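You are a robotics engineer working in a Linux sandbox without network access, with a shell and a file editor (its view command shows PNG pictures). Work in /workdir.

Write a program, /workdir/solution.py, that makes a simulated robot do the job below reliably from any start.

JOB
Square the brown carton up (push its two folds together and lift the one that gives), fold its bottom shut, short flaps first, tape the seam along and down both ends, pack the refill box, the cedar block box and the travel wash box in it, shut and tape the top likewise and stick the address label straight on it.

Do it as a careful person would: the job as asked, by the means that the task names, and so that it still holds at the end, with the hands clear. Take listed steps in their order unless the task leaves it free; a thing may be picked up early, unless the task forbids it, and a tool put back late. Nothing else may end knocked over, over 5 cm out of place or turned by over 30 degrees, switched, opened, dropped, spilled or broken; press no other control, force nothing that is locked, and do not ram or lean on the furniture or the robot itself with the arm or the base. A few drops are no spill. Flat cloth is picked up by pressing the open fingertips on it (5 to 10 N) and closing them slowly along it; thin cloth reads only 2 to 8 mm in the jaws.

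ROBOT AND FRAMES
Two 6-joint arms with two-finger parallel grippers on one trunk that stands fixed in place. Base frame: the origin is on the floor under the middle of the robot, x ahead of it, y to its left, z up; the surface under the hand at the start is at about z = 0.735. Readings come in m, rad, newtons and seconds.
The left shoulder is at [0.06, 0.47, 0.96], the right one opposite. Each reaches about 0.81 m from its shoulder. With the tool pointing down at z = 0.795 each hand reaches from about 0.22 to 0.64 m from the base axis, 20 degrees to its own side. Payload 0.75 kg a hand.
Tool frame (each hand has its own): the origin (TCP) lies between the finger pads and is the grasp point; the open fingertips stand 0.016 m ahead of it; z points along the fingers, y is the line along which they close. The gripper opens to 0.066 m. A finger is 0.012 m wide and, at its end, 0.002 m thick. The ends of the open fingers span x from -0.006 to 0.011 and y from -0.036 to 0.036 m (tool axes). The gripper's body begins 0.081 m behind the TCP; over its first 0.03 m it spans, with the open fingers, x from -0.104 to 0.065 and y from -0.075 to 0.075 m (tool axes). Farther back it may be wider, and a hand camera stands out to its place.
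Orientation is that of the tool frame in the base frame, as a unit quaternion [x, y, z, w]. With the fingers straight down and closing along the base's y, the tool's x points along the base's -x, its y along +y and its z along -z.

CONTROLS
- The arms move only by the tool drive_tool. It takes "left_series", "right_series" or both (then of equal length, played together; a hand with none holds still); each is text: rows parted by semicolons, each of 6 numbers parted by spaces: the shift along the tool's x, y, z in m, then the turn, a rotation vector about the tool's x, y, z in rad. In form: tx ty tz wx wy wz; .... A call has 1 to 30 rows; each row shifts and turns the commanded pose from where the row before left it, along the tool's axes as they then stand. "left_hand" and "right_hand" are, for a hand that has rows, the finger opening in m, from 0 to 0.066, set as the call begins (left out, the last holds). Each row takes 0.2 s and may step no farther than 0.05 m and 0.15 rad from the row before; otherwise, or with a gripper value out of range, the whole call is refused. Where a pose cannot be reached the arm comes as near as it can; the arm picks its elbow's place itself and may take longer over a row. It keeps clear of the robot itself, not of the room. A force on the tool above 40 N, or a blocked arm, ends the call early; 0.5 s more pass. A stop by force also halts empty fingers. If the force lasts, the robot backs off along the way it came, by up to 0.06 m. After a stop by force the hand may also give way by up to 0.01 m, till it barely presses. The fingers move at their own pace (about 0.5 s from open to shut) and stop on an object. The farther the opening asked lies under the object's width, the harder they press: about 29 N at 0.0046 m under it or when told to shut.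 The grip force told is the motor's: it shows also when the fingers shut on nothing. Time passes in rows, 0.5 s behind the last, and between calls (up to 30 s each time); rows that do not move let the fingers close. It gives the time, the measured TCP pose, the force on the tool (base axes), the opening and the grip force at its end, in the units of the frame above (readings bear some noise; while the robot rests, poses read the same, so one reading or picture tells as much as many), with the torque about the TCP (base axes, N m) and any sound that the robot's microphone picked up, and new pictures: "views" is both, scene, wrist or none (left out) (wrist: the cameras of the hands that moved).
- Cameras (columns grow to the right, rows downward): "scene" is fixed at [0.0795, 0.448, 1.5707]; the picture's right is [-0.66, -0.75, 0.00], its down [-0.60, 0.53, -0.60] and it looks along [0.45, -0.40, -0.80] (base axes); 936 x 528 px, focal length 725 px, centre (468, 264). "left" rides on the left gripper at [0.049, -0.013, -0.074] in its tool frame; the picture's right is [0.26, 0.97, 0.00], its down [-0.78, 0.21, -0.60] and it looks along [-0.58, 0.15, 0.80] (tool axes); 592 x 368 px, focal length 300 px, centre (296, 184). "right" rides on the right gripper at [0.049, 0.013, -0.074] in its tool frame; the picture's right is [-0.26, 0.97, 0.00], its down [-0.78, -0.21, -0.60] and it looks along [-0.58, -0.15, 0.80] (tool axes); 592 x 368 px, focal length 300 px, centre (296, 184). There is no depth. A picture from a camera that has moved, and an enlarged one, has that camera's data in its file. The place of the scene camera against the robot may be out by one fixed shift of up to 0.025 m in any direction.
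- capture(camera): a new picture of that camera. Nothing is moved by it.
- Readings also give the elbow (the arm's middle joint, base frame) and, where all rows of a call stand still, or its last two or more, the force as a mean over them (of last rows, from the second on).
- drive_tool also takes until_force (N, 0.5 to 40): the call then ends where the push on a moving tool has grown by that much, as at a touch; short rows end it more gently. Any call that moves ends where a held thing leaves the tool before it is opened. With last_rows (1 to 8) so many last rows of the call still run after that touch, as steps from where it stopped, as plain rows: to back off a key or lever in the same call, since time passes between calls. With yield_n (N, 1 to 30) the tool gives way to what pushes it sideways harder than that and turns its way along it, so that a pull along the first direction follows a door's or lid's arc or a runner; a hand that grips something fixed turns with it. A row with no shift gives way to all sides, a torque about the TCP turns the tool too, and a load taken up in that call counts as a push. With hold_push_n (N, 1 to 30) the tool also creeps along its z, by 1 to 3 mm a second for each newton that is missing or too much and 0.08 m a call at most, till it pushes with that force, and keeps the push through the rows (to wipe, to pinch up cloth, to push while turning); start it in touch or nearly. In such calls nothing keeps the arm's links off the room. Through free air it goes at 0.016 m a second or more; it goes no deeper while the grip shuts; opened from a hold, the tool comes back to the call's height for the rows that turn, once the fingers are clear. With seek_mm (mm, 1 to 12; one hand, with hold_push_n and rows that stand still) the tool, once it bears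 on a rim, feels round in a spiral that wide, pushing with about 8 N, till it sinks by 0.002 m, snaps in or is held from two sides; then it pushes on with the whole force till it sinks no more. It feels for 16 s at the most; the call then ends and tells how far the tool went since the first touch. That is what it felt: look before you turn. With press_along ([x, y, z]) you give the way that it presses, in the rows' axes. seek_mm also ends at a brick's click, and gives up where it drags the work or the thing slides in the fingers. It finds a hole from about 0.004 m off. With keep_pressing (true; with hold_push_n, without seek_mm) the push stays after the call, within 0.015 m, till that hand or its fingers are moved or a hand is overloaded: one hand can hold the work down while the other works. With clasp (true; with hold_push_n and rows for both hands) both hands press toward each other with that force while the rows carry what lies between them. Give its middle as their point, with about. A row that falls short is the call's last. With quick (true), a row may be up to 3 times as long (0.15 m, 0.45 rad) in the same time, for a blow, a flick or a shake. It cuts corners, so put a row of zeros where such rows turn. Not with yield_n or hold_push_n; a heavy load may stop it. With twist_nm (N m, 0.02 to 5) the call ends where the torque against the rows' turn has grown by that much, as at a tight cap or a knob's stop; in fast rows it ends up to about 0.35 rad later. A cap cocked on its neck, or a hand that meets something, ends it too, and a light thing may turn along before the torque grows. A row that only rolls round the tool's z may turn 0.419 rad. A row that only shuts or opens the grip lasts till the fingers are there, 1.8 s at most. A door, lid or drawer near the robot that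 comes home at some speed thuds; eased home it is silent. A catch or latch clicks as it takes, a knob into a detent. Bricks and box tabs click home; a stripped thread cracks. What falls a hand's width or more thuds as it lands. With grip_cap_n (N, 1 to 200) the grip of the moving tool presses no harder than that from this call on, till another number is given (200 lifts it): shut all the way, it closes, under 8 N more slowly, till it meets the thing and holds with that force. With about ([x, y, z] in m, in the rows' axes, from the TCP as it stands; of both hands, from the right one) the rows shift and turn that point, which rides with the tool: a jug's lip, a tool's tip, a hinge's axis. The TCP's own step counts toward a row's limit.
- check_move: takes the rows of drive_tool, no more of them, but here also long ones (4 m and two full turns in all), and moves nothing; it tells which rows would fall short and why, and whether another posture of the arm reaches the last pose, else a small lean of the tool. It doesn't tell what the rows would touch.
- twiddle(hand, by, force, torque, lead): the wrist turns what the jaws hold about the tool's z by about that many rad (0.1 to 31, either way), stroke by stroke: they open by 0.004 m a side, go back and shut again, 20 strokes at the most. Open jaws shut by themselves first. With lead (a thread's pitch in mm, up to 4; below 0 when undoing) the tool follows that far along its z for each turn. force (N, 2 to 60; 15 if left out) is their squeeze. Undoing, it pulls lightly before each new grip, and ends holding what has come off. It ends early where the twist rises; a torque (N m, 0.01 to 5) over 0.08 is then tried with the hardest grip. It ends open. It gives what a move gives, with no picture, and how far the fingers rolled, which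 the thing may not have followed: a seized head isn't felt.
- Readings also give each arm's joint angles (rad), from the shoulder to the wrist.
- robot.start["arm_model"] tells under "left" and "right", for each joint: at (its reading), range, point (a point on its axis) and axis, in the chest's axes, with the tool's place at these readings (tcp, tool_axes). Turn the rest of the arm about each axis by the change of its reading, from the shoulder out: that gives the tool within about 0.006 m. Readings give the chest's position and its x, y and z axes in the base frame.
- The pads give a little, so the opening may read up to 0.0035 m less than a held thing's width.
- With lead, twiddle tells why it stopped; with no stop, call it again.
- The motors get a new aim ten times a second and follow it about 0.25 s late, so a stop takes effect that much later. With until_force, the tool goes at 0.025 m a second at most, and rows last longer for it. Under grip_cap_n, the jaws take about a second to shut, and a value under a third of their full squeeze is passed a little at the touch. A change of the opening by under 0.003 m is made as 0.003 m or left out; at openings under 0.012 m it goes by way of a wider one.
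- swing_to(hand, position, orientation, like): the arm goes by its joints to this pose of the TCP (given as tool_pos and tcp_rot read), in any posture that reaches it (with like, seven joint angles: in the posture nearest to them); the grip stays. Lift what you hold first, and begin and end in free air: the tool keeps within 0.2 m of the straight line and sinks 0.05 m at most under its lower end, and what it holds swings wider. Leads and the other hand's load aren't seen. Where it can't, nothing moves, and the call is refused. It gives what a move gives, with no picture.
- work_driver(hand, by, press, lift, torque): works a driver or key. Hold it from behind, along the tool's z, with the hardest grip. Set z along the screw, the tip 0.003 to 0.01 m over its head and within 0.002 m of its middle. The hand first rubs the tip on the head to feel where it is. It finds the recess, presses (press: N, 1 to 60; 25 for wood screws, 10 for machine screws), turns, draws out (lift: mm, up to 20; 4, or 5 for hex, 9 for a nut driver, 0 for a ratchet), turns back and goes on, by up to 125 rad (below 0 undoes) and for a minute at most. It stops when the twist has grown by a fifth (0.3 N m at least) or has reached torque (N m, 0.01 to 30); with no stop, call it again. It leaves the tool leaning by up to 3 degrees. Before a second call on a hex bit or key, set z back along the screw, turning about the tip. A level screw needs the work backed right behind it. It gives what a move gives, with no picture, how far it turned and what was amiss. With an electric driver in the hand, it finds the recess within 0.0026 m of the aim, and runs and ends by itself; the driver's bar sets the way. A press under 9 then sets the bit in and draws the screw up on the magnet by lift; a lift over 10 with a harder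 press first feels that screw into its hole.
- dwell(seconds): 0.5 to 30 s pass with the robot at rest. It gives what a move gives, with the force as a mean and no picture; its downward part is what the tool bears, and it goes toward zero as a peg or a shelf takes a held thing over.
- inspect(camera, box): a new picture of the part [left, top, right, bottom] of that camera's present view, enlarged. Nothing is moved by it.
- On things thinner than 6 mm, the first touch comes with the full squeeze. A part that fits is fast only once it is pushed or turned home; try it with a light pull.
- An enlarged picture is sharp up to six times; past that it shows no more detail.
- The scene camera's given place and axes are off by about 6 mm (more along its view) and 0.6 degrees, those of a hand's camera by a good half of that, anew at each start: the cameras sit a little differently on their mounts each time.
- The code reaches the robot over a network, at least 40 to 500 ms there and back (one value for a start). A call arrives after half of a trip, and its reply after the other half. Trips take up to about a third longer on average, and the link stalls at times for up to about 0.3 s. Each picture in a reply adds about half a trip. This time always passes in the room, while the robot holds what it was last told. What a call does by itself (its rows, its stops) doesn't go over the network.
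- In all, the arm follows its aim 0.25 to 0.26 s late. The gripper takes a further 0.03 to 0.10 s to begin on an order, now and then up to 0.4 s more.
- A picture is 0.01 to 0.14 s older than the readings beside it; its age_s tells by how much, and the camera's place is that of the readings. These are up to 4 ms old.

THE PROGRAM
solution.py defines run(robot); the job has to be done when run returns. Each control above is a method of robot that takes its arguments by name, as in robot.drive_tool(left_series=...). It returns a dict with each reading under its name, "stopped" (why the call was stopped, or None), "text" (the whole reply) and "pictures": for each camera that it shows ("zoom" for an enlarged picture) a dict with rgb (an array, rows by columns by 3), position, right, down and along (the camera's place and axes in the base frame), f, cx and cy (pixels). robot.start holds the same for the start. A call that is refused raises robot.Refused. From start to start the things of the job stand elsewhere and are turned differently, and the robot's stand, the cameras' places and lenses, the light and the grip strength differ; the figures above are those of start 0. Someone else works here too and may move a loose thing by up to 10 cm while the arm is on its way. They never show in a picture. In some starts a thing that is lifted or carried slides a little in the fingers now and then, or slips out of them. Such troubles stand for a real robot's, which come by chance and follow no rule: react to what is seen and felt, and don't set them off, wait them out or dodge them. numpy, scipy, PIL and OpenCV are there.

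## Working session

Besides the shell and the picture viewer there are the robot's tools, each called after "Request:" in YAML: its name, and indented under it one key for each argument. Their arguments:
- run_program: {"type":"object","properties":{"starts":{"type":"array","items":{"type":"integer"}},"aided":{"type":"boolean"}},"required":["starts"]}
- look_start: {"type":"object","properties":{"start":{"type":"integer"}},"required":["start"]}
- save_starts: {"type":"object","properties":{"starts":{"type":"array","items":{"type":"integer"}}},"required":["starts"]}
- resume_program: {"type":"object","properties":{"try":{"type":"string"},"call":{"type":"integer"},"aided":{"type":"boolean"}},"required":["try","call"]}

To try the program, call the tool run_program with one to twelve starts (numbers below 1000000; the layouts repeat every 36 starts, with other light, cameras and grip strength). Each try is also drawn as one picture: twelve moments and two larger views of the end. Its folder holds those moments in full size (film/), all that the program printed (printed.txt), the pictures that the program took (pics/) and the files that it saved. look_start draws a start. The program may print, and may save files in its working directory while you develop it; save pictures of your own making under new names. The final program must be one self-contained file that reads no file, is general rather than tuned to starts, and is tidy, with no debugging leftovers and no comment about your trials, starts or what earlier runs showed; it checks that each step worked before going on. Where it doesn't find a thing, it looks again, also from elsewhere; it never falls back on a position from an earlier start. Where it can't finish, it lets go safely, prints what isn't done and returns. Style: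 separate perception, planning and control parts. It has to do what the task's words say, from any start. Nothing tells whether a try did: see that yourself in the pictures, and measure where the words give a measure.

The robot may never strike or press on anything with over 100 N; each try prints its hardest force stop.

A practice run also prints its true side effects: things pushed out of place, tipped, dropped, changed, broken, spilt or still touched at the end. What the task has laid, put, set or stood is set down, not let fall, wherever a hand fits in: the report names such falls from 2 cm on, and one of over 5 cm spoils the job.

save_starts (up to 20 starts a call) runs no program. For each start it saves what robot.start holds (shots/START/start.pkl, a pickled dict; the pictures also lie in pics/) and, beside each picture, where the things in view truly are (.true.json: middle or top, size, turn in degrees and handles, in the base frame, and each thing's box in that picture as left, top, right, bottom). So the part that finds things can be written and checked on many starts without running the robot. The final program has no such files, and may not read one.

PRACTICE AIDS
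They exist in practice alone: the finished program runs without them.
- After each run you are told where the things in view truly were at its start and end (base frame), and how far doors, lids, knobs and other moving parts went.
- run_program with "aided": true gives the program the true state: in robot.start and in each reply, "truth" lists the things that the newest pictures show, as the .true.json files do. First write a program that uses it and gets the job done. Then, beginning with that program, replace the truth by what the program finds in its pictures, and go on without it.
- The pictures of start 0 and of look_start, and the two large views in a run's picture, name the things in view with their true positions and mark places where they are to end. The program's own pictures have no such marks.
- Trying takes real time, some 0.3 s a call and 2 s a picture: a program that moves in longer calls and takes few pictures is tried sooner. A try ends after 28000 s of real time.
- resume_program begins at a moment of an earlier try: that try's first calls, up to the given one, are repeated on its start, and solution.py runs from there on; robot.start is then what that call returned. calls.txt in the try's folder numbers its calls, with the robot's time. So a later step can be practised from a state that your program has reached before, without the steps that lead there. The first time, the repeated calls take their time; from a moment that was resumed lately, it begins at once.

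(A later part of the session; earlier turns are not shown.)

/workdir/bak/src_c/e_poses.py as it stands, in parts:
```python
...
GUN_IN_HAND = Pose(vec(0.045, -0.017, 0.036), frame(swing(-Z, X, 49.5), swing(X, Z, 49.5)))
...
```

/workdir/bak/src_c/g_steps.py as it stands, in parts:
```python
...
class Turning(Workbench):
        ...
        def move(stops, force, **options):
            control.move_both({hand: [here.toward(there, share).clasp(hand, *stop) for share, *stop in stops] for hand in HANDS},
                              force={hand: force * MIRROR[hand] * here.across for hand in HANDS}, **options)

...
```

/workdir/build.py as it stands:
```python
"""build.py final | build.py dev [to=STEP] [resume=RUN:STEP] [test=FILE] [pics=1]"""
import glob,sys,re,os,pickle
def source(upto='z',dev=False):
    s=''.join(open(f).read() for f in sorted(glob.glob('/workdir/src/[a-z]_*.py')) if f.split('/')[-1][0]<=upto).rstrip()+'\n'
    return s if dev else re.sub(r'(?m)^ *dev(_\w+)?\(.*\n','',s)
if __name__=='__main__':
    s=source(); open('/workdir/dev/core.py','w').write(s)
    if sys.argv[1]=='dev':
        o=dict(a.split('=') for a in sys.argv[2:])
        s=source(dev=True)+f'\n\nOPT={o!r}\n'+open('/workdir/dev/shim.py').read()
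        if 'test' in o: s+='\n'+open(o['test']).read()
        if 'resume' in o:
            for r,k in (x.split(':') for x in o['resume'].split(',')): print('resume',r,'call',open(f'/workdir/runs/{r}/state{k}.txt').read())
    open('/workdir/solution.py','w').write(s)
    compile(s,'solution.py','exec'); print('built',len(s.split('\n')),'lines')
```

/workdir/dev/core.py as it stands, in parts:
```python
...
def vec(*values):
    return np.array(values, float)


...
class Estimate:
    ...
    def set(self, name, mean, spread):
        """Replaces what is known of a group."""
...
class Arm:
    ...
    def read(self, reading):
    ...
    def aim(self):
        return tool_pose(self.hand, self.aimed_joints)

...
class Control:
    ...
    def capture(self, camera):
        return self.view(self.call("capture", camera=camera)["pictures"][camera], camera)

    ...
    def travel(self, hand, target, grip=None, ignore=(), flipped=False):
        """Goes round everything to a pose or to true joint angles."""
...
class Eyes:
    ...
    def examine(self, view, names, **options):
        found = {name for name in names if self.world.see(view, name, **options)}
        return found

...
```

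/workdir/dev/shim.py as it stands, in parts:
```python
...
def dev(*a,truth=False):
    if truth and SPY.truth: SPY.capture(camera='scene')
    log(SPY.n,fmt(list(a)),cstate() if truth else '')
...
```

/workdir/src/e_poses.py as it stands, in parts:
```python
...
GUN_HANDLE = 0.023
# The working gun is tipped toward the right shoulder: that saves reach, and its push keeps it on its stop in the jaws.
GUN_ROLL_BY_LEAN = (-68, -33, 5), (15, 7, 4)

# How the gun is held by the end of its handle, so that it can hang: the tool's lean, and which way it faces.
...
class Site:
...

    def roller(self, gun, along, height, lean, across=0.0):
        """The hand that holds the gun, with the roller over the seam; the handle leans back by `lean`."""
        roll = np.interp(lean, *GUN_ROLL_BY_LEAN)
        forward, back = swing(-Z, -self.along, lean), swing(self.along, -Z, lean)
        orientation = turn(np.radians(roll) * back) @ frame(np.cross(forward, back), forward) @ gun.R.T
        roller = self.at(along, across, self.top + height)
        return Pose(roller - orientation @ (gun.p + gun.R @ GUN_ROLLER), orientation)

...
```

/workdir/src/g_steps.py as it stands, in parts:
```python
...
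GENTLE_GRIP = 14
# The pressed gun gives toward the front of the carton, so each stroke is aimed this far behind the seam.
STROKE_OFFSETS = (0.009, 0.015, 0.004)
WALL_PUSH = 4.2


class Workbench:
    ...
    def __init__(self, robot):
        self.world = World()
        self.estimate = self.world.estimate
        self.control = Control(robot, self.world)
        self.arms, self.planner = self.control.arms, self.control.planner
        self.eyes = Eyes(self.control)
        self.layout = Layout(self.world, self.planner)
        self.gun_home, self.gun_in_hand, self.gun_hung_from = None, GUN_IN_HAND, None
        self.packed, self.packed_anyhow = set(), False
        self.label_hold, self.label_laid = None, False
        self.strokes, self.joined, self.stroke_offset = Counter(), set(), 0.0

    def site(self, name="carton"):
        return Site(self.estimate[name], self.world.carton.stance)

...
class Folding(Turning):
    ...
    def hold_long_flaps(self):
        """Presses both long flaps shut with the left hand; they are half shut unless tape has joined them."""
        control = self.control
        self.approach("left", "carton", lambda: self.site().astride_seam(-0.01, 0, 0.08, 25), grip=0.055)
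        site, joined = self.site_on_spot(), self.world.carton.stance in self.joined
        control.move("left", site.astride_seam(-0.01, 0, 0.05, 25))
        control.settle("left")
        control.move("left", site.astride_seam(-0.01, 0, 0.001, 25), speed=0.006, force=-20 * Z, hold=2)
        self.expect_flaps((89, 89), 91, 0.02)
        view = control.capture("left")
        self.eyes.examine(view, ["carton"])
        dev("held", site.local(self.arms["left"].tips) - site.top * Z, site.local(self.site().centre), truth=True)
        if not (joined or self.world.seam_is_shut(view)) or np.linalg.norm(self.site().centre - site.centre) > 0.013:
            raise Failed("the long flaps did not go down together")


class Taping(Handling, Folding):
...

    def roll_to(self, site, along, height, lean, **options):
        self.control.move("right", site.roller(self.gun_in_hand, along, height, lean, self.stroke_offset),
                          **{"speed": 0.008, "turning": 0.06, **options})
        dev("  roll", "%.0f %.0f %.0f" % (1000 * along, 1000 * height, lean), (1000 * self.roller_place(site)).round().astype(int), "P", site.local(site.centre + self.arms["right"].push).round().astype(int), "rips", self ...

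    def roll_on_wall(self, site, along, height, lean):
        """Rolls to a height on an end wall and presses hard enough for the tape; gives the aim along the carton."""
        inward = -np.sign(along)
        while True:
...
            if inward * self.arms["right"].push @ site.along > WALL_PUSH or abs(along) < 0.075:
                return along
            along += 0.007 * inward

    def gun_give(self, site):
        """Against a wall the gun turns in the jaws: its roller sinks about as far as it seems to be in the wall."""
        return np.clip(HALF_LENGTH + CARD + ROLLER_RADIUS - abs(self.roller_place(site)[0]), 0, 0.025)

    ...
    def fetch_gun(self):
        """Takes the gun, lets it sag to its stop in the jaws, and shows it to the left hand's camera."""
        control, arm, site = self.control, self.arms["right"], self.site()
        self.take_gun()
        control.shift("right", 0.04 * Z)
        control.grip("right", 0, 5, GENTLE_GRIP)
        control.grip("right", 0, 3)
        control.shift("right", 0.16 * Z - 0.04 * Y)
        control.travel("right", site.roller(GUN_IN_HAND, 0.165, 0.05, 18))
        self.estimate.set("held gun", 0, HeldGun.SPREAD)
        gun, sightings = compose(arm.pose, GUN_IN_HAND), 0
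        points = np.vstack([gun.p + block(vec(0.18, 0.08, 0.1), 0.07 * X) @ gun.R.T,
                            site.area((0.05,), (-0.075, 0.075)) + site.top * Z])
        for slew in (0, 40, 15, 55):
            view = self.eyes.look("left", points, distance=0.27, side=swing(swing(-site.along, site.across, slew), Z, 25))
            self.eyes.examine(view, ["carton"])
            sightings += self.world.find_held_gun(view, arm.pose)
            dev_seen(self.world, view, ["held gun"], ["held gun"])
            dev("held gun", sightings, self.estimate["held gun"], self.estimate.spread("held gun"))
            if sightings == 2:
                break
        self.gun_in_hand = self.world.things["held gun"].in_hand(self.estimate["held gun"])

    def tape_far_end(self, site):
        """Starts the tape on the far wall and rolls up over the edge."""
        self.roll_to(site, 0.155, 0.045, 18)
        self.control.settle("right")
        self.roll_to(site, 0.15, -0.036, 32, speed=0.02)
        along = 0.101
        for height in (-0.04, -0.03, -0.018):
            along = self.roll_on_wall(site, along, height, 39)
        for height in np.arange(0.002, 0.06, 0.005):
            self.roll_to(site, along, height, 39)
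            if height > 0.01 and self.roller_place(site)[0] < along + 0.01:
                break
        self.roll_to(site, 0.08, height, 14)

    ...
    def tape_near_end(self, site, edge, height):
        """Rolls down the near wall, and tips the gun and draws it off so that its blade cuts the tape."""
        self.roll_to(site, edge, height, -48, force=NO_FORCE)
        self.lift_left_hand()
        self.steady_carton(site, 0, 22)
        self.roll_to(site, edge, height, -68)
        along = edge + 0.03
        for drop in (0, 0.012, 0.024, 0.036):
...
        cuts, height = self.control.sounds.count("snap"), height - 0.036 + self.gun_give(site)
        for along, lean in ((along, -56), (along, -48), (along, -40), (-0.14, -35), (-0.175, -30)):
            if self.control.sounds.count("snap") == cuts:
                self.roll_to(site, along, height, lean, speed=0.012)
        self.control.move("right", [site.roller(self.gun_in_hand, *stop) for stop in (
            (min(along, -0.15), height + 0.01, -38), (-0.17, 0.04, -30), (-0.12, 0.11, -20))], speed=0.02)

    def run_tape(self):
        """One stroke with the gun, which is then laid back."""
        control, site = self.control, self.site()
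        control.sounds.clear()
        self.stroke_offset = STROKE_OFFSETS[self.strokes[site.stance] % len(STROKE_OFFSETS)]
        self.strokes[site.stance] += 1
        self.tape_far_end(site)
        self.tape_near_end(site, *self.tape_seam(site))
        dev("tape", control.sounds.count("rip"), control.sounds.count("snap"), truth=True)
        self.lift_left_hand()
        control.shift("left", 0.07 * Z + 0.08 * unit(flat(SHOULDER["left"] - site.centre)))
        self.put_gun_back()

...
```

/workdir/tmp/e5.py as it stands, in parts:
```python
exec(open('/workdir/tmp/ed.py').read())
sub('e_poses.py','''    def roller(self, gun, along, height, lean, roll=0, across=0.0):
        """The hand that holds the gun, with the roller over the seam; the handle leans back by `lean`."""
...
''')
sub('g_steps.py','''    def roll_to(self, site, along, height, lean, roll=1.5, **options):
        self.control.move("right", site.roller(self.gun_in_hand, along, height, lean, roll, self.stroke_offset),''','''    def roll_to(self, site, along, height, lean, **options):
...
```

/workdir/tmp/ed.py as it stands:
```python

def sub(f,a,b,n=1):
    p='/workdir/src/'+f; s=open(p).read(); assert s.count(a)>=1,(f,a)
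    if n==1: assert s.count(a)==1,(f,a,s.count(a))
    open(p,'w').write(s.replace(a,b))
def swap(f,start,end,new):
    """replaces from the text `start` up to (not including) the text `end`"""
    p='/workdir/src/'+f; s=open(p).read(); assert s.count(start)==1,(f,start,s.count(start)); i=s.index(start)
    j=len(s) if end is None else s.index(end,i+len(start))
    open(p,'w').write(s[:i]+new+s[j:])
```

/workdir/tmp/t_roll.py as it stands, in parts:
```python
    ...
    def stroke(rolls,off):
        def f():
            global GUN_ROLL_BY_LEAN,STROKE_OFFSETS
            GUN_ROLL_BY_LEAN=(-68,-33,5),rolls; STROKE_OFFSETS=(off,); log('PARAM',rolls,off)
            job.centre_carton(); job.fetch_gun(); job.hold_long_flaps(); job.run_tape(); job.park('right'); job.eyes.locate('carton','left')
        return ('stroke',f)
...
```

Request:
resume_program:
  try: "092_start221"
  call: 765
  aided: true

```text
start 221: the program ran to its end; ended at 1806 s after 593 calls; force stops 0; side effects: none; picture: runs/098_start221/film.png
truly, at the start (base frame, m): brown carton middle [0.415, -0.023, 0.737], turned -72.0 degrees; refill box middle [0.394, 0.371, 0.755], turned 20.0 degrees; brown carton inside top [0.358, -0.042, 0.813], turned -72.0 degrees; cedar block box middle [0.527, 0.172, 0.75], turned 64.0 degrees; travel wash box middle [0.322, 0.2, 0.752], turned 141.0 degrees; address label middle [0.664, -0.396, 0.81], turned -69.0 degrees; brown carton front bottom flap middle [0.316, -0.055, 0.737], turned to 0.0 degrees (shut 90.0, open 0.0); brown carton left bottom flap middle [0.309, -0.021, 0.743], turned to 0.0 degrees (shut 90.0, open 0.0); brown carton left wall middle [0.404, 0.01, 0.743], turned to 2.0 degrees (shut 90.0, open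 0.0); brown carton back bottom flap middle [0.363, -0.198, 0.746], turned to 0.0 degrees (shut 90.0, open 0.0); brown carton left top flap middle [0.499, 0.042, 0.743], turned to 0.0 degrees (shut 90.0, open 0.0); brown carton back wall middle [0.462, -0.165, 0.746], turned to 178.0 degrees (shut 90.0, open 0.0); brown carton front top flap middle [0.514, 0.01, 0.737], turned to 0.0 degrees (shut 90.0, open 0.0); brown carton back top flap middle [0.56, -0.133, 0.746], turned to 0.0 degrees (shut 90.0, open 0.0); red tape gun middle [0.431, -0.437, 0.764], turned -49.0 degrees
truly, at the end (base frame, m): brown carton middle [0.321, -0.07, 0.802], turned 149.0 degrees; address label middle [0.664, -0.396, 0.81], turned -69.0 degrees; brown carton back top flap middle [0.375, 0.032, 0.868], turned to 90.1 degrees (shut 90.0, open 0.0); brown carton right top flap middle [0.296, 0.037, 0.863], turned to 91.8 degrees (shut 90.0, open 0.0); brown carton front top flap middle [0.34, -0.037, 0.868], turned to 90.4 degrees (shut 90.0, open 0.0); brown carton left top flap middle [0.42, -0.042, 0.863], turned to 91.2 degrees (shut 90.0, open 0.0); brown carton back wall middle [0.395, 0.065, 0.802], turned to 92.6 degrees (shut 90.0, open 0.0); brown carton right wall middle [0.262, 0.056, 0.802], turned to 87.4 degrees (shut 90.0, open 0.0); brown carton left wall middle [0.453, -0.061, 0.802], turned to 87.4 degrees (shut 90.0, open 0.0); red tape gun middle [0.432, -0.438, 0.764], turned -48.0 degrees
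truly, parts that move: brown carton front bottom flap turns from 90 (shut) to 0 (open) degrees: 0 at the start, 0 to 0 on the way, 0 at the end; brown carton left bottom flap turns from 90 (shut) to 0 (open) degrees: 0 at the start, 0 to 0 on the way, 0 at the end; brown carton left wall turns from 90 (shut) to 0 (open) degrees: 2 at the start, 2 to 87.4 on the way, 87.4 at the end; brown carton back bottom flap turns from 90 (shut) to 0 (open) degrees: 0 at the start, 0 to 90 on the way, 90 at the end; brown carton left top flap turns from 90 (shut) to 0 (open) degrees: 0 at the start, 0 to 91.2 on the way, 91.2 at the end; brown carton back wall turns from 90 (shut) to 0 (open) degrees: 178 at the start, 92.6 to 178 on the way, 92.6 at the end; brown carton front top flap turns from 90 (shut) to 0 (open) degrees: 0 at the start, 0 to 90.4 on the way, 90.4 at the end; brown carton back top flap turns from 90 (shut) to 0 (open) degrees: 0 at the start, 0 to 90.2 on the way, 90.1 at the end
ALL DONE
```

```bash
cd /workdir && python3 tmp/lat.py 097 098
```

```text
097_start222
PARAM (15, 7, 4) 0.007
TROUBLE 846 step 12 the long flaps did not go down together ['f', 'hold_long_flaps']
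PARAM (15, 7, 4) 0.007
TROUBLE 901 step 12 the long flaps did not go down together ['f', 'hold_long_flaps']
PARAM (15, 7, 4) 0.007
  g23 free 4 far 5 1 0 r4 | top -3 -9 -14 -18 -22 -22 roll 1 -2 r4 | near -19 -36 -39 -39 -41 -44 -44 -46 -47 z -15 -38 -33 -30 -29 -31 -39 -50 -63 roll 7 2 aim -131 -73 r 0 0 0 0 0 0 0 0 0
PARAM (19, 10, 7) 0.007
  g23 free 2 far 3 2 1 r4 | top 8 6 6 8 8 6 roll 8 10 r9 | near 7 6 8 4 3 1 -6 -7 z -13 -23 -23 -26 -30 -38 -50 -58 roll 19 17 aim -131 -80 r 0 0 1 1 1 1 2 2
PARAM (15, 7, 4) 0.014
  g23 free 9 far 6 3 4 r3 | top 11 11 9 11 7 3 roll 4 3 r9 | near 0 -1 0 -2 -8 -17 -22 -20 -20 -20 z -22 -30 -31 -35 -35 -39 -37 -40 -52 -64 roll 11 8 aim -139 -74 r 1 1 1 2 2 2 2 2 3 3
PARAM (23, 14, 10) 0.003
  g23 free 0 far 1 -3 -5 r4 | top 1 -1 1 -3 -1 0 roll 10 12 r10 | near 1 -4 -10 -13 -11 -13 -9 z -10 -33 -31 -29 -38 -52 -62 roll 21 21 aim -131 -87 r 0 0 0 0 0 0 0
098_start221
PARAM (15, 7, 4) 0.007
  g30 free 7 far 5 2 2 r4 | top 7 5 6 4 1 0 roll 4 7 r10 | near 1 2 3 3 2 z -10 -19 -28 -40 -51 roll 16 18 aim -123 -93 r 0 1 2 2 3
PARAM (19, 10, 7) 0.007
  g30 free 8 far 4 3 4 r4 | top 8 8 7 7 5 4 roll 8 11 r10 | near 4 4 5 7 5 z -7 -14 -25 -38 -51 roll 20 23 aim -123 -93 r 0 1 1 1 1
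PARAM (15, 7, 4) 0.014
  g31 free 10 far 8 7 8 r4 | top 15 11 12 11 8 6 roll 4 6 r9 | near 4 7 9 10 12 12 z -13 -22 -30 -44 -55 -57 roll 14 19 aim -131 -94 r 0 1 1 2 2 2
PARAM (23, 14, 10) 0.003
  g30 free 4 far 1 -1 -3 r4 | top 7 4 4 1 2 0 roll 11 15 r10 | near 0 0 1 2 1 z -4 -9 -21 -33 -46 roll 25 27 aim -123 -93 r 0 0 0 0 0
```

```bash
cd /workdir && sed -n 1,42p runs/097_start222/log.txt | cut -c1-190; grep -h " roll -[0-9]* -*[0-9]* -68" runs/097_start222/log.txt | sed -n 10,28p | cut -c1-130
```

```text
PARAM (15, 7, 4) 0.007
819   see r gun 0.74(4 2 0)
823 gun 21.8 [1.4 -0.8 0.0] 
832   see l none ['carton']
832   see l hel 0.78
832 held gun 1 [-1.3 -0.3 -1.5 4.8 -9.6 3.8] [2.4 1.9 2.0 17.7 6.3 28.9] 
835   see l car 0.89(1 1 0) [92 90 91 90 91]
835   see l hel 0.82
835 held gun 2 [-2.3 -0.9 -1.7 6.9 -9.5 3.8] [1.0 1.6 1.7 17.2 6.0 13.3] 
839   see l car 0.75(1 1 0) [92 90 91 90 91]
845   see l car* 0.87(-34 22 0) [93 89 91 89 91]
846 held [-19.0 2.9 -1.8] [-39.3 -2.1 0.0] C[0.313, -0.077, 0.802] y147 t90 btf=90 ftf=90 ltf=92 rtf=92
TROUBLE 846 step 12 the long flaps did not go down together ['f', 'hold_long_flaps']
857   see r gun 0.81(5 1 0)
861   after C[0.314, -0.081, 0.802] y148 t90 []
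864   see r car 0.99 [92 89 91 89 91]
868   see l car 0.91(0 3 -0) [92 89 91 89 91]
869 restore 0 True [340.6 -393.9 -1.51] [338.2 -397.7 -1.52] 
PARAM (15, 7, 4) 0.007
872   see r gun 0.72(4 1 0)
877 gun 21.8 [-0.4 -0.4 -1.3] 
886   see l car 0.87(1 3 0) [92 89 91 89 91]
886   see l hel 0.78
886 held gun 1 [1.8 -0.1 -0.1 -0.2 -25.4 -1.6] [1.6 2.0 1.6 16.2 7.8 33.4] 
889   see l car 0.89(1 2 0) [92 89 91 89 91]
889   see l hel 0.67
889 held gun 2 [0.8 -0.5 -0.2 0.6 -27.3 -1.4] [1.0 1.6 1.4 15.9 7.0 14.5] 
893   see l car 0.78(1 2 -0) [92 89 91 89 91]
900   see l car*** 0.68(-39 25 0) [92 89 91 89 91]
901 held [-16.8 2.4 -1.7] [-43.6 -2.2 0.0] C[0.315, -0.083, 0.802] y148 t90 btf=90 ftf=90 ltf=92 lw=88 rtf=92
TROUBLE 901 step 12 the long flaps did not go down together ['f', 'hold_long_flaps']
913   see r gun* 0.68(3 2 1)
917   after C[0.317, -0.086, 0.802] y148 t90 []
920   see r none ['carton']
921   see s car 0.94 [93 89 91 89 91]
924   see r car 0.92(0 4 0) [92 89 91 89 91]
928   see l car 0.90(1 3 0) [92 89 91 89 91]
929 restore 0 True [339.5 -397.1 -1.53] [338.2 -397.7 -1.52] 
PARAM (15, 7, 4) 0.007
929 centre [-1.2 16.6 -23.0] 
932   see l car 0.96(0 2 0) [92 89 91 89 91]
938   see r none ['carton']
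1240   roll -131 -11 -68 [-131 3 -16] P [-1 3 2] rips 13 w 21.8 23 | gam -67 roll 19 tilt 97 roller (-133 6 -13) c(4 -1 0)  
1242   roll -101 -11 -68 [-119 3 -18] P [3 3 1] rips 13 w 22.5 23 | gam -63 roll 20 tilt 98 roller (-126 5 -23) c(4 -1 0)  
1244   roll -94 -5 -68 [-115 4 -13] P [4 2 2] rips 14 w 22.9 23 | gam -61 roll 21 tilt 99 roller (-125 7 -23) c(4 -1 0)  
1246   roll -87 -1 -68 [-111 4 -10] P [4 3 1] rips 14 w 23.7 23 | gam -59 roll 20 tilt 100 roller (-124 3 -26) c(4 -1 0)  
1248   roll -87 -9 -68 [-110 4 -13] P [4 3 3] rips 14 w 23.7 22 | gam -58 roll 20 tilt 100 roller (-125 2 -30) c(4 -1 0)  
1250   roll -80 -8 -68 [-108 4 -16] P [5 2 1] rips 14 w 24.6 23 | gam -57 roll 20 tilt 103 roller (-123 0 -38) c(4 -1 0)  
1252   roll -80 -18 -68 [-104 5 -23] P [4 2 2] rips 15 w 25.0 23 | gam -56 roll 17 tilt 105 roller (-122 -7 -50) c(4 -1 0)  
1254   roll -80 -26 -68 [-103 4 -31] P [4 4 1] rips 15 w 25.0 22 | gam -56 roll 17 tilt 105 roller (-122 -8 -58) c(4 -1 0)  
1398   roll -139 -16 -68 [-138 10 -23] P [-1 4 2] rips 13 w 22.1 23 | gam -67 roll 11 tilt 94 roller (-138 0 -22) c(4 -0 0)  
1400   roll -109 -16 -68 [-121 9 -27] P [2 4 2] rips 13 w 22.5 24 | gam -65 roll 12 tilt 94 roller (-122 -1 -30) c(4 -0 0)  
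1402   roll -102 -12 -68 [-118 9 -23] P [3 4 2] rips 13 w 22.9 23 | gam -63 roll 13 tilt 95 roller (-124 0 -31) c(4 -0 0)  
1404   roll -95 -9 -68 [-113 11 -18] P [3 4 1] rips 14 w 23.7 23 | gam -60 roll 12 tilt 96 roller (-124 -2 -35) c(4 -0 0)  
1406   roll -88 -4 -68 [-109 10 -13] P [4 5 0] rips 14 w 24.6 23 | gam -58 roll 11 tilt 99 roller (-122 -8 -35) c(4 -0 0)  
1408   roll -81 0 -68 [-103 10 -9] P [4 6 0] rips 14 w 25.2 23 | gam -56 roll 8 tilt 102 roller (-121 -17 -39) c(4 -0 0)  
1410   roll -74 6 -68 [-101 10 -6] P [5 6 1] rips 14 w 25.6 23 | gam -55 roll 7 tilt 102 roller (-119 -22 -37) c(4 -0 0)  
1412   roll -74 -4 -68 [-101 11 -9] P [5 7 0] rips 14 w 25.6 23 | gam -55 roll 8 tilt 103 roller (-120 -20 -40) c(4 -0 0)  
1414   roll -74 -16 -68 [-101 12 -21] P [5 5 0] rips 15 w 25.6 23 | gam -55 roll 8 tilt 103 roller (-120 -20 -52) c(4 -0 0)  
1416   roll -74 -28 -68 [-101 12 -33] P [5 6 0] rips 15 w 25.6 22 | gam -55 roll 8 tilt 103 roller (-120 -20 -64) c(4 -0 0)  
1555   roll -131 -8 -68 [-132 1 -11] P [-1 5 1] rips 14 w 21.8 23 | gam -67 roll 21 tilt 99 roller (-130 -0 -10) c(-2 -1 0)  
```

```bash
cd /workdir && grep -n "    def see" -A52 src/c_vision.py; sed -n 302,356p src/f_control.py
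```

```text
392:    def seen_inside(self, view, name):
393-        """How large a patch of a box's colour shows in the open carton, as a share of the box's top."""
394-        pose = self.camera_pose(view)
395-        pixels, depth = view.project(pose, np.vstack(self.parts("carton")[4:8]))
396-        like = colour_map(view.colours, BOX_COLOURS[name]) > 0.5
397-        patch = paint(np.zeros(view.size, np.uint8), [pixels]) & like
398-        return patch.sum() * ((depth.max() + 0.1) / view.focal) ** 2 / BOX_SIZES[name][:2].prod()
399-
400-    def patch(self, view, centre, normal, size):
401-        """Colours on a patch of the carton that is given from the middle of its top; none if it does not show."""
402-        camera, (origin, rotation) = self.camera_pose(view), self.place("carton")
403-        grid = np.mgrid[-0.5:0.5:15j, -0.5:0.5:15j].reshape(2, -1).T * size
404-        local = centre + grid @ np.array([np.cross(Y, normal), Y])
405-        points = origin + (carton_middle(self.carton.stance) + LONG_HINGE + CARD) * Z + local @ rotation.T
406-        pixels, depth = view.project(camera, points)
407-        shown = ((pixels > 2).all(1) & (pixels < vec(*view.size[::-1]) - 3).all(1) & (depth > View.NEAR)
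408-                 & (sample(view.robot, pixels[None])[0] == 0))
409-        if shown.mean() < 0.6 or unit(camera.p - points.mean(0)) @ rotation @ normal < 0.25:
410-            return None
411-        return sample(view.colours, pixels[None, shown])[0]
412-
413-    def seam_is_shut(self, view):
414-        """Whether the middle of the top shows as even card, with no more than a slit in it."""
415-        colours = self.patch(view, 0.01 * X, Z, vec(0.04, 0.04))
416-        if colours is None:
417-            return False
418-        dev("  seam", np.percentile(colours[:, 2] - np.median(colours[:, 2]), [5, 10, 15, 25, 75, 90]), np.median(colours, 0))
419-        return bool((np.abs(colours[:, 2] - np.median(colours[:, 2])) < 0.35).mean() > 0.82
420-                    and colour_map(colours[None], "card").mean() > 0.7)
421-
422-    def tape_contrast(self, view):
423-        """For each tape spot that shows: how much redder it is than the card beside it."""
424-        def redness(centre, normal):
425-            colours = self.patch(view, centre, normal, vec(0.01, 0.02))
426-            return None if colours is None else np.median(colours[:, 0] / 2 - colours[:, 1])
427-
428-        found = {}
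429-        for spot, (centre, normal) in enumerate(TAPE_SPOTS):
430-            middle, *sides = (redness(centre + across * Y, normal) for across in (0, -0.05, 0.05))
431-            sides = [side for side in sides if side is not None]
432-            if middle is not None and sides:
433-                found[spot] = middle - np.mean(sides)
434-        return found
435-
436-    def shown(self, view, thing, estimate):
437-        """The share of a thing that should show; one that fills half of the picture counts as whole."""
438-        pose = self.camera_pose(view, estimate)
439-        projected = [view.project(pose, part) for part in thing.parts(estimate[thing.name])]
440-        outlines = [pixels for pixels, depth in projected if depth.max() > View.NEAR]
441-        if not outlines:
442-            return 0
443-        whole, *areas = (cv2.contourArea(cv2.convexHull(pixels.astype(np.float32)))
444-                         for pixels in [np.vstack(outlines), *outlines])
--
499:    def see(self, view, name, least=FAIR, may_have_moved=True):
500-        """Finds a thing where it is expected, or else anywhere near; tells whether it was found."""
501-        thing, near = self.things[name], NOT_SEEN
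502-        state, spread = self.estimate[name], self.estimate.spread(name)
503-        if name in self.known:
504-            shown = self.shown(view, thing, self.estimate)
505-            if shown > 0.25:
506-                near = self.fit(view, thing, self.estimate)
507-            if shown < 0.5 or not may_have_moved or near.share > (FAIR if name == "carton" else 0.72):
508-                return self.adopt(near, least)
509-        region = self.sought.get(name) or Region(state[0] + vec(-0.2, 0.2), state[1] + vec(-0.2, 0.2), state[2], 0.4)
510-        state[2], spread[2] = region.yaw, region.yaw_spread
511-        rival = self.discover(view, thing, region, state, spread)
512-        return self.adopt(rival if near.share < FAIR or rival.share > near.share + 0.15 else near, least)
513-
514-    def guesses(self, view, name):
515-        """The likeliest ways in which a fallen thing lies, by one picture."""
516-        self.forget_play(view)
517-        found = [self.discover(view, thing, self.sought[name], state, spread)
518-                 for thing, state, spread in self.things[name].after_fall(self.estimate[name])]
519-        return sorted((guess for guess in found if guess.share > 0.4), key=lambda guess: -guess.share)[:4]
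520-
521-    def best_guess(self, views, name):
522-        """The way of lying that fits several pictures best; its share is a mean over them."""
523-        best = NOT_SEEN
524-        for first in views:
525-            for total, thing, estimate in self.guesses(first, name):
526-                for view in (view for view in views if view is not first):
527-                    self.forget_play(view, estimate)
528-                    sighting = self.fit(view, thing, estimate)
529-                    total += sighting.share
530-                    estimate = sighting.estimate if sighting.share > 0.4 else estimate
531-                share = total / len(views) - 15 * thing.sunk(estimate[name])
532-                dev_guess(self, first, [Sighting(share, thing, estimate)], False)
533-                best = max(best, Sighting(share, thing, estimate), key=lambda guess: guess.share)
534-        return best
535-
536-    def accept(self, guess):
537-        """Takes up how a fallen thing lies, and nothing else that the guess would teach."""
538-        name = guess.thing.name
539-        size = len(self.estimate[name])
540-        self.things[name] = guess.thing.at_rest(guess.estimate[name])
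541-        self.estimate.set(name, guess.estimate[name][:size], guess.estimate.spread(name)[:size] + 0.003)
542-        self.known.add(name)
543-        self.stop_seeking(name)
544-
545-
class Eyes:
    """Takes pictures, from other places if need be, and brings the estimate up to date."""

    def __init__(self, control):
        self.control, self.world, self.planner = control, control.world, control.planner
        self.random = np.random.default_rng(3)

    def examine(self, view, names, **options):
        found = {name for name in names if self.world.see(view, name, **options)}
        dev_seen(self.world, view, names, found)
        return found

    def zoom(self, points):
        """An enlarged scene picture that shows the points."""
        view = self.control.view(self.control.robot.start["pictures"]["scene"], "scene")
        pixels = view.project(self.world.camera_pose(view), points)[0]
        size = vec(*view.size[::-1])
        half = size * np.clip(((np.ptp(pixels, axis=0) + 40) / size).max(), 0.2, 0.99) / 2
        middle = np.clip((pixels.min(0) + pixels.max(0)) / 2, half, size - half - 1)
        box = [int(value) for value in np.r_[middle - half, middle + half]]
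        return self.control.view(self.control.call("inspect", camera="scene", box=box)["pictures"]["zoom"], "scene")

    def glance(self, hand, name):
        """Looks at a thing from where the hand is, and trusts this picture over the earlier ones."""
        self.world.estimate.loosen(name, np.r_[0.002, 0.002, 0.01, np.zeros(len(self.world.estimate[name]) - 3)])
        return bool(self.examine(self.control.capture(hand), [name]))

    def look(self, hand, points, roam=0.0, distance=0.3, side=ZERO):
        """A picture of a place from near the present posture or, with `roam`, from a varied one."""
        arm = self.control.arms[hand]
        near, narrow = arm.joints, arm.opening < 0.05 and not arm.cargo
        if roam or side.any() or near[4] < 0:
            tips = flat(0.6 * points.mean(0) + 0.4 * SHOULDER[hand]) + 1.02 * Z
            near = postures(hand, Pose(tips, DOWN))[0]
            near = near + roam * self.random.uniform(-1, 1, 6) * vec(0.3, 0.3, 0.4, 1.2, 0.6, 2)
        near = np.clip(near, JOINT_LOW + 0.3, JOINT_HIGH - 0.3)
        near[4] = max(near[4], 0.3)
        loose = 1 + roam + 3 * side.any()
        self.control.travel(hand, self.planner.viewpoint(hand, points, near, distance, loose, side))
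        self.control.stay([hand], 1 + 2 * narrow, grip={hand: WIDE_OPEN} if narrow else None)
        return self.control.capture(hand)

    def locate(self, name, hand):
        """Finds a thing again with a hand's camera; it need not be where it was."""
        for attempt in range(6):
            corners = self.world.corners(name)
            points = corners[::len(corners) // 24 + 1]
            if attempt:
                self.examine(self.control.capture("scene"), [name])
                self.world.estimate.loosen(name, self.world.estimate.spread(name) + 0.003 * attempt)
            if self.examine(self.look(hand, points, min(attempt / 2, 1), 0.3 + 0.03 * attempt), [name]):
                return
        raise Failed(f"the {name} is not to be found")

    def search(self, name):
```

View /workdir/runs/097_start222/fits/0845_left.jpg

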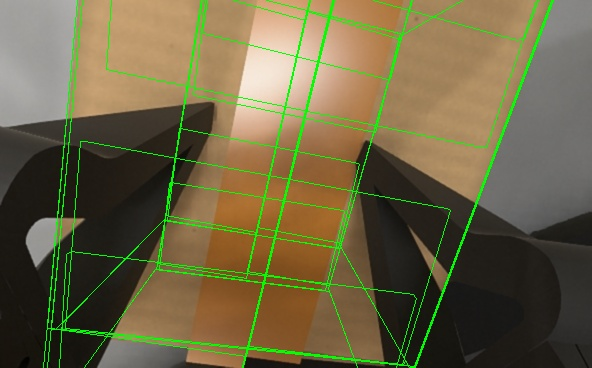

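```bash
cd /workdir && cat > tmp/e6.py <<'EOF'
exec(open('/workdir/tmp/ed.py').read())
sub('e_poses.py','''    def roller(self, gun, along, height, lean, across=0.0):
        """The hand that holds the gun, with the roller over the seam; the handle leans back by `lean`."""
        roll = np.interp(lean, *GUN_ROLL_BY_LEAN)
''','''    def roller(self, gun, along, across, height, lean, roll):
        """The hand that holds the gun, by its roller's place; the handle leans back by `lean`, forward by `roll`."""
''')
sub('e_poses.py','''# The working gun is tipped toward the right shoulder: that saves reach, and its push keeps it on its stop in the jaws.
GUN_ROLL_BY_LEAN = (-68, -33, 5), (15, 7, 4)
''','')
sub('e_poses.py','forward by `roll`','aside by `roll`')
sub('g_steps.py','''# The pressed gun gives toward the front of the carton, so each stroke is aimed this far behind the seam.
STROKE_OFFSETS = (0.009, 0.015, 0.004)
WALL_PUSH = 4.2
''','''# How strokes with the gun are tried: how far behind the seam the roller is aimed, as the pressed gun gives toward the
# front, and the push on a wall that will do once the tape runs.
Stroke = namedtuple("Stroke", "across push")
STROKES = (Stroke(0.006, 3.4), Stroke(0.012, 4.2), Stroke(0.001, 4.2))
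''')
sub('g_steps.py','self.strokes, self.joined, self.stroke_offset = Counter(), set(), 0.0','self.strokes, self.joined, self.stroke = Counter(), set(), STROKES[0]')
sub('g_steps.py','self.stroke_offset = STROKE_OFFSETS[self.strokes[site.stance] % len(STROKE_OFFSETS)]','self.stroke = STROKES[self.strokes[site.stance] % len(STROKES)]')
sub('g_steps.py','''    def roll_to(self, site, along, height, lean, **options):
        self.control.move("right", site.roller(self.gun_in_hand, along, height, lean, self.stroke_offset),
                          **{"speed": 0.008, "turning": 0.06, **options})
''','''    def gun_at(self, site, along, height, lean):
        """The gun is tipped aside, the more the weaker the grip, so that its push keeps it on its stop in the jaws."""
        roll = np.interp(lean, (-68, -33, 13, 39), (np.interp(self.gun_grip, (23, 31), (18, 12.5)), 8.5, 7, 5))
        return site.roller(self.gun_in_hand, along, self.stroke.across, height, lean, roll)

    def roll_to(self, site, along, height, lean, **options):
        self.control.move("right", self.gun_at(site, along, height, lean), **{"speed": 0.008, "turning": 0.06, **options})
''')
swap('g_steps.py','    def roll_on_wall','    def gun_give','''    def roll_on_wall(self, site, along, heights, lean):
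        """Rolls along an end wall, and presses harder until the tape is heard to run; gives the last aim."""
        inward, sounds = -np.sign(along), self.control.sounds
        before = sounds.count("rip")
        for height in heights:
            while True:
                self.roll_to(site, along, height + self.gun_give(site), lean)
                enough = self.stroke.push if sounds.count("rip") > before else 4.8
                if inward * self.arms["right"].push @ site.along > enough or abs(along) < 0.075:
                    break
                along += 0.007 * inward
        return along

''')
sub('g_steps.py','''        along = 0.101
        for height in (-0.04, -0.03, -0.018):
            along = self.roll_on_wall(site, along, height, 39)
''','''        along = self.roll_on_wall(site, 0.099, (-0.04, -0.03, -0.018), 39)
''')
sub('g_steps.py','''        along = edge + 0.03
        for drop in (0, 0.012, 0.024, 0.036):
            along = self.roll_on_wall(site, along, height - drop, -68)
''','''        along = self.roll_on_wall(site, edge + 0.03, height - vec(0, 0.012, 0.024, 0.036), -68)
''')
sub('g_steps.py','[site.roller(self.gun_in_hand, *stop) for stop in (','[self.gun_at(site, *stop) for stop in (')
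sub('g_steps.py','''        control.travel("right", site.roller(GUN_IN_HAND, 0.165, 0.05, 18))
''','''        self.gun_in_hand, self.gun_grip = GUN_IN_HAND, arm.squeeze
        control.travel("right", self.gun_at(site, 0.165, 0.05, 18))
''')
sub('g_steps.py','''        self.gun_home, self.gun_in_hand, self.gun_hung_from = None, GUN_IN_HAND, None
''','''        self.gun_home, self.gun_hung_from = None, None
        self.gun_in_hand, self.gun_grip = GUN_IN_HAND, 0.0
''')
sub('g_steps.py','''        view = control.capture("left")
        self.eyes.examine(view, ["carton"])
        dev("held",''','''        view = control.capture("left")
        self.eyes.examine(view, ["carton"], may_have_moved=False)
        dev("held",''')
EOF
python3 tmp/e6.py; timeout 100 python3 dev/fake.py 3 7 2>&1 | tail -4; python3 build.py dev; cp -r src bak/src_h
```

```text
3 FAILED tape the bottom the tape does not stick all along the seam 
3 gun [ 0. -0.  0.] calls 471 t 785 cpu 19 fold_short_flaps/push_short_flaps arms 0.008; e/run_tape/tape_seam/roll_on_top/roll_to arms 0.009; tape/run_tape/put_gun_back/travel arms 0.020
7 FAILED tape the bottom the tape does not stick all along the seam 
7 gun [ 0. -0.  0.] calls 482 t 795 cpu 19 fold_short_flaps/push_short_flaps arms 0.008; e/run_tape/tape_seam/roll_on_top/roll_to arms 0.009; tape/run_tape/put_gun_back/travel r reach -0.597; tape/run_tape/put_gun_back/travel arms 0.009
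built 3122 lines
```

```bash
cd /workdir && cat dev/fake.py | cut -c1-260
```

```text
"""kinematic dry run with faked senses: python3 dev/fake.py START..."""
import sys,pickle,time,traceback; sys.path.insert(0,'/workdir'); import build; exec(build.source())
T=pickle.load(open('/workdir/tmp/truth0.pkl','rb'))
TN={'flat carton':'brown carton','leaflet':'carton leaflet','gun':'red tape gun','label':'address label'}
DEF={'gun':[.38,-.45,-1.2],'leaflet':[.76,0,-1.57],'refill box':[.35,.42,0],'cedar block box':[.56,.44,0]}
class Fake:
    class Refused(Exception): pass
    def __init__(s,n):
        s.start=pickle.load(open(f'/workdir/shots/{n}/start.pkl','rb')); s.r=dict(s.start); s.t=0; s.n=0; s.bad={}
        s.P={h:Pose(np.array(s.r[h+'_tool_pos']),Rotation.from_quat(s.r[h+'_tcp_rot']).as_matrix()) for h in HANDS}
    def put(s,h,P,near=None):
        s.P[h]=P; q=nearest_posture(h,P,np.delete(s.r[h+'_joint angles'] if near is None else near,2))
        s.r[h+'_tool_pos']=P.p.tolist(); s.r[h+'_tcp_rot']=Rotation.from_matrix(P.R).as_quat().tolist(); s.r[h+'_joint angles']=np.insert(q,2,0).tolist()
    def out(s,text=''): s.n+=1; return dict(s.r,text=text,stopped=None,time=s.t)
    def swing_to(s,hand,position,orientation,like): s.put(hand,Pose(np.array(position),Rotation.from_quat(orientation).as_matrix()),like); s.t+=1.6; return s.out()
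    def drive_tool(s,**k):
        for h in HANDS:
            if h+'_series' in k:
                rows=[np.array(r.split(),float) for r in k[h+'_series'].split(';')]; assert len(rows)<=30
                for r in rows:
                    assert np.linalg.norm(r[:3])<=0.05 and np.linalg.norm(r[3:])<=0.15
                    P=s.P[h]; s.put(h,Pose(P.p+P.R@r[:3],P.R@turn(r[3:])))
            if h+'_hand' in k: s.r[h+'_grip_width']=max(k[h+'_hand'],0.003); s.r[h+'_grasp_force']=25
        s.t+=0.2*len(rows)+0.5; return s.out('heard: rip, rip, snap')
    def dwell(s,seconds): return s.out()
def where():
    return '/'.join(f.name for f in traceback.extract_stack() if f.name not in('<module>','where','note','play','move','move_both','stay','shift','grip','<lambda>','dry'))[-40:]
def dry(n):
    F=Fake(n); job=Job(F); w=job.world
    for k in REGIONS:
        t=T[n].get(TN.get(k,k)); w.estimate.set(k,[*t['centre'][:2],np.radians(t['yaw']+90*(k=='label'))] if t and 'centre' in t else DEF[k],[.002]*3); w.known.add(k)
    w.sought={}
    Control.view=Control.capture=lambda *a: namedtuple("V","camera")("left"); World.find_fingers=lambda *a: True; Eyes.zoom=lambda *a: None
    Eyes.examine=lambda s,v,names,**k: set() if k.get("least") and len(names)==1 else set(names); World.forget_play=lambda *a: None; Control.check_hold=lambda *a: None; Control.touch_down=Control.settle=lambda *a,**k: None
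    Handling.holds=lambda *a: True
    World.seen_inside=lambda *a: 1; World.seam_is_shut=World.find_held_gun=lambda *a: True; World.tape_contrast=lambda *a: dict.fromkeys(range(13),1)
    Arm.push=property(lambda s: 6*heading(WORK_SPOT['upright'][2])*(1 if (s.aim.R@ROLLER_IN_HAND+s.aim.p)[0]<0.35 else -1))
    if not hasattr(Taping,'_rp'):
        Taping._rp=Taping.roller_place
        def rp(s,site):
            r=s._rp(site); return r+vec(0.02*(r[2]<0.028 and r[0]>0.09),0,0.02*(-0.113<r[0]<0))
        Taping.roller_place=rp
    for nm in ('is_packed','has_label'):
        setattr(Job,nm,lambda *a: True)
    if not hasattr(Erecting,'_of'): Erecting._of=Erecting.open_folds; Control._play=Control.play
    Erecting.open_folds=lambda s,*a: s._of(*a) or True
    Control.command_for=None; Arm.command_for=lambda s,g,w,f: tool_pose(s.hand,g)
    def note(key,v):
        key=(where(),key); F.bad[key]=min(F.bad.get(key,9),v)
    def play(s,goals,*a,**k):
        for h,qs in goals.items():
            Q=np.vstack([s.arms[h].goal]+list(qs)); P=tool_pose(h,Q); o=s.arms[OTHER[h]]
            m=min(joint_margin(q) for q in Q[1:])
            if m<0.05: note(h[0]+' joint',m)
            r=np.linalg.norm(chain(h,Q[1:])[1]-SHOULDER[h],axis=1).max()
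            if r>0.597: note(h[0]+' reach',-r)
            if np.abs(np.diff(Q,axis=0)).max()>0.45: note(h[0]+' jump',-np.abs(np.diff(Q,axis=0)).max())
            c,rad=arm_balls(h,Q[1:],s.arms[h].opening,s.arms[h].held); Qo=np.array(goals[o.hand]) if o.hand in goals else o.goal[None]; c2,r2=arm_balls(o.hand,Qo,o.opening)
            d=(np.linalg.norm(c[:,:,None]-c2[:,None],axis=-1)-rad[:,None]-r2).min()
            if d<0.02: note('arms',d)
            d=room(h,c,rad,FURNITURE[1:]).min()
            if d<0.01: note(h[0]+' platform',d)
            ob=[x for x in s.planner.obstacles(['carton','flat carton'])[3:]]
            d=room(h,c,rad,ob).min()
            if d<0.005 and not any(x in where() for x in('_box','_gun','take_label','dab')): note(h[0]+' thing',d)
        return s._play(goals,*a,**k)
    Control.play=play
    t=time.time()
    for name,step in job.steps():
        try: step()
        except Failed as e: print(n,'FAILED',name,e,where()); break
    print(n,'gun',(1000*(w.estimate['gun']-job.gun_home)).round(),'calls',F.n,'t',int(F.t),'cpu',int(time.time()-t),'; '.join(f'{a} {b} {v:.3f}' for (a,b),v in F.bad.items()))
for n in (map(int,sys.argv[1:]) if len(sys.argv)>1 else range(36)): dry(n)
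```

```bash
cd /workdir && sed -i 's/dict.fromkeys(range(13),1)/dict.fromkeys(range(17),1)/' dev/fake.py && timeout 300 python3 dev/fake.py 3 7 12 25 2>&1 | tail -4; python3 build.py dev
```

```text
3 gun [ 0. -0.  0.] calls 506 t 854 cpu 17 fold_short_flaps/push_short_flaps arms 0.008; e/run_tape/tape_seam/roll_on_top/roll_to arms 0.015; turn_over/move_clasp r platform -0.004; turn_over/release_clasp/move_clasp r platform -0.005; fold_long_flaps/crease_long_flap l platform 0.009; tape/run_tape/put_gun_back/travel arms 0.008; stick_label/lay_label arms 0.005
7 gun [ 0. -0.  0.] calls 516 t 867 cpu 17 fold_short_flaps/push_short_flaps arms 0.008; e/run_tape/tape_seam/roll_on_top/roll_to arms 0.015; tape/run_tape/put_gun_back/travel r reach -0.597; tape/run_tape/put_gun_back/travel arms 0.009; turn_over/move_clasp r platform -0.004; turn_over/release_clasp/move_clasp r platform -0.005; fold_long_flaps/crease_long_flap l platform 0.009; stick_label/lay_label arms 0.005
12 gun [ 0. -0.  0.] calls 494 t 842 cpu 17 fold_short_flaps/push_short_flaps arms 0.008; e/run_tape/tape_seam/roll_on_top/roll_to arms 0.015; tape/run_tape/put_gun_back/travel arms 0.013; turn_over/move_clasp r platform -0.004; turn_over/release_clasp/move_clasp r platform -0.005; fold_long_flaps/crease_long_flap l platform 0.009; stick_label/lay_label arms 0.005
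25 gun [ 0. -0.  0.] calls 503 t 853 cpu 15 fold_short_flaps/push_short_flaps arms 0.008; e/run_tape/tape_seam/roll_on_top/roll_to arms 0.015; tape/run_tape/put_gun_back/travel arms 0.007; turn_over/move_clasp r platform -0.004; turn_over/release_clasp/move_clasp r platform -0.005; g_flaps/crease_long_flap/approach/travel arms 0.014; old_long_flaps/crease_long_flap/approach arms 0.014; fold_long_flaps/crease_long_flap l platform 0.009; stick_label/lay_label arms 0.005
built 3122 lines
```

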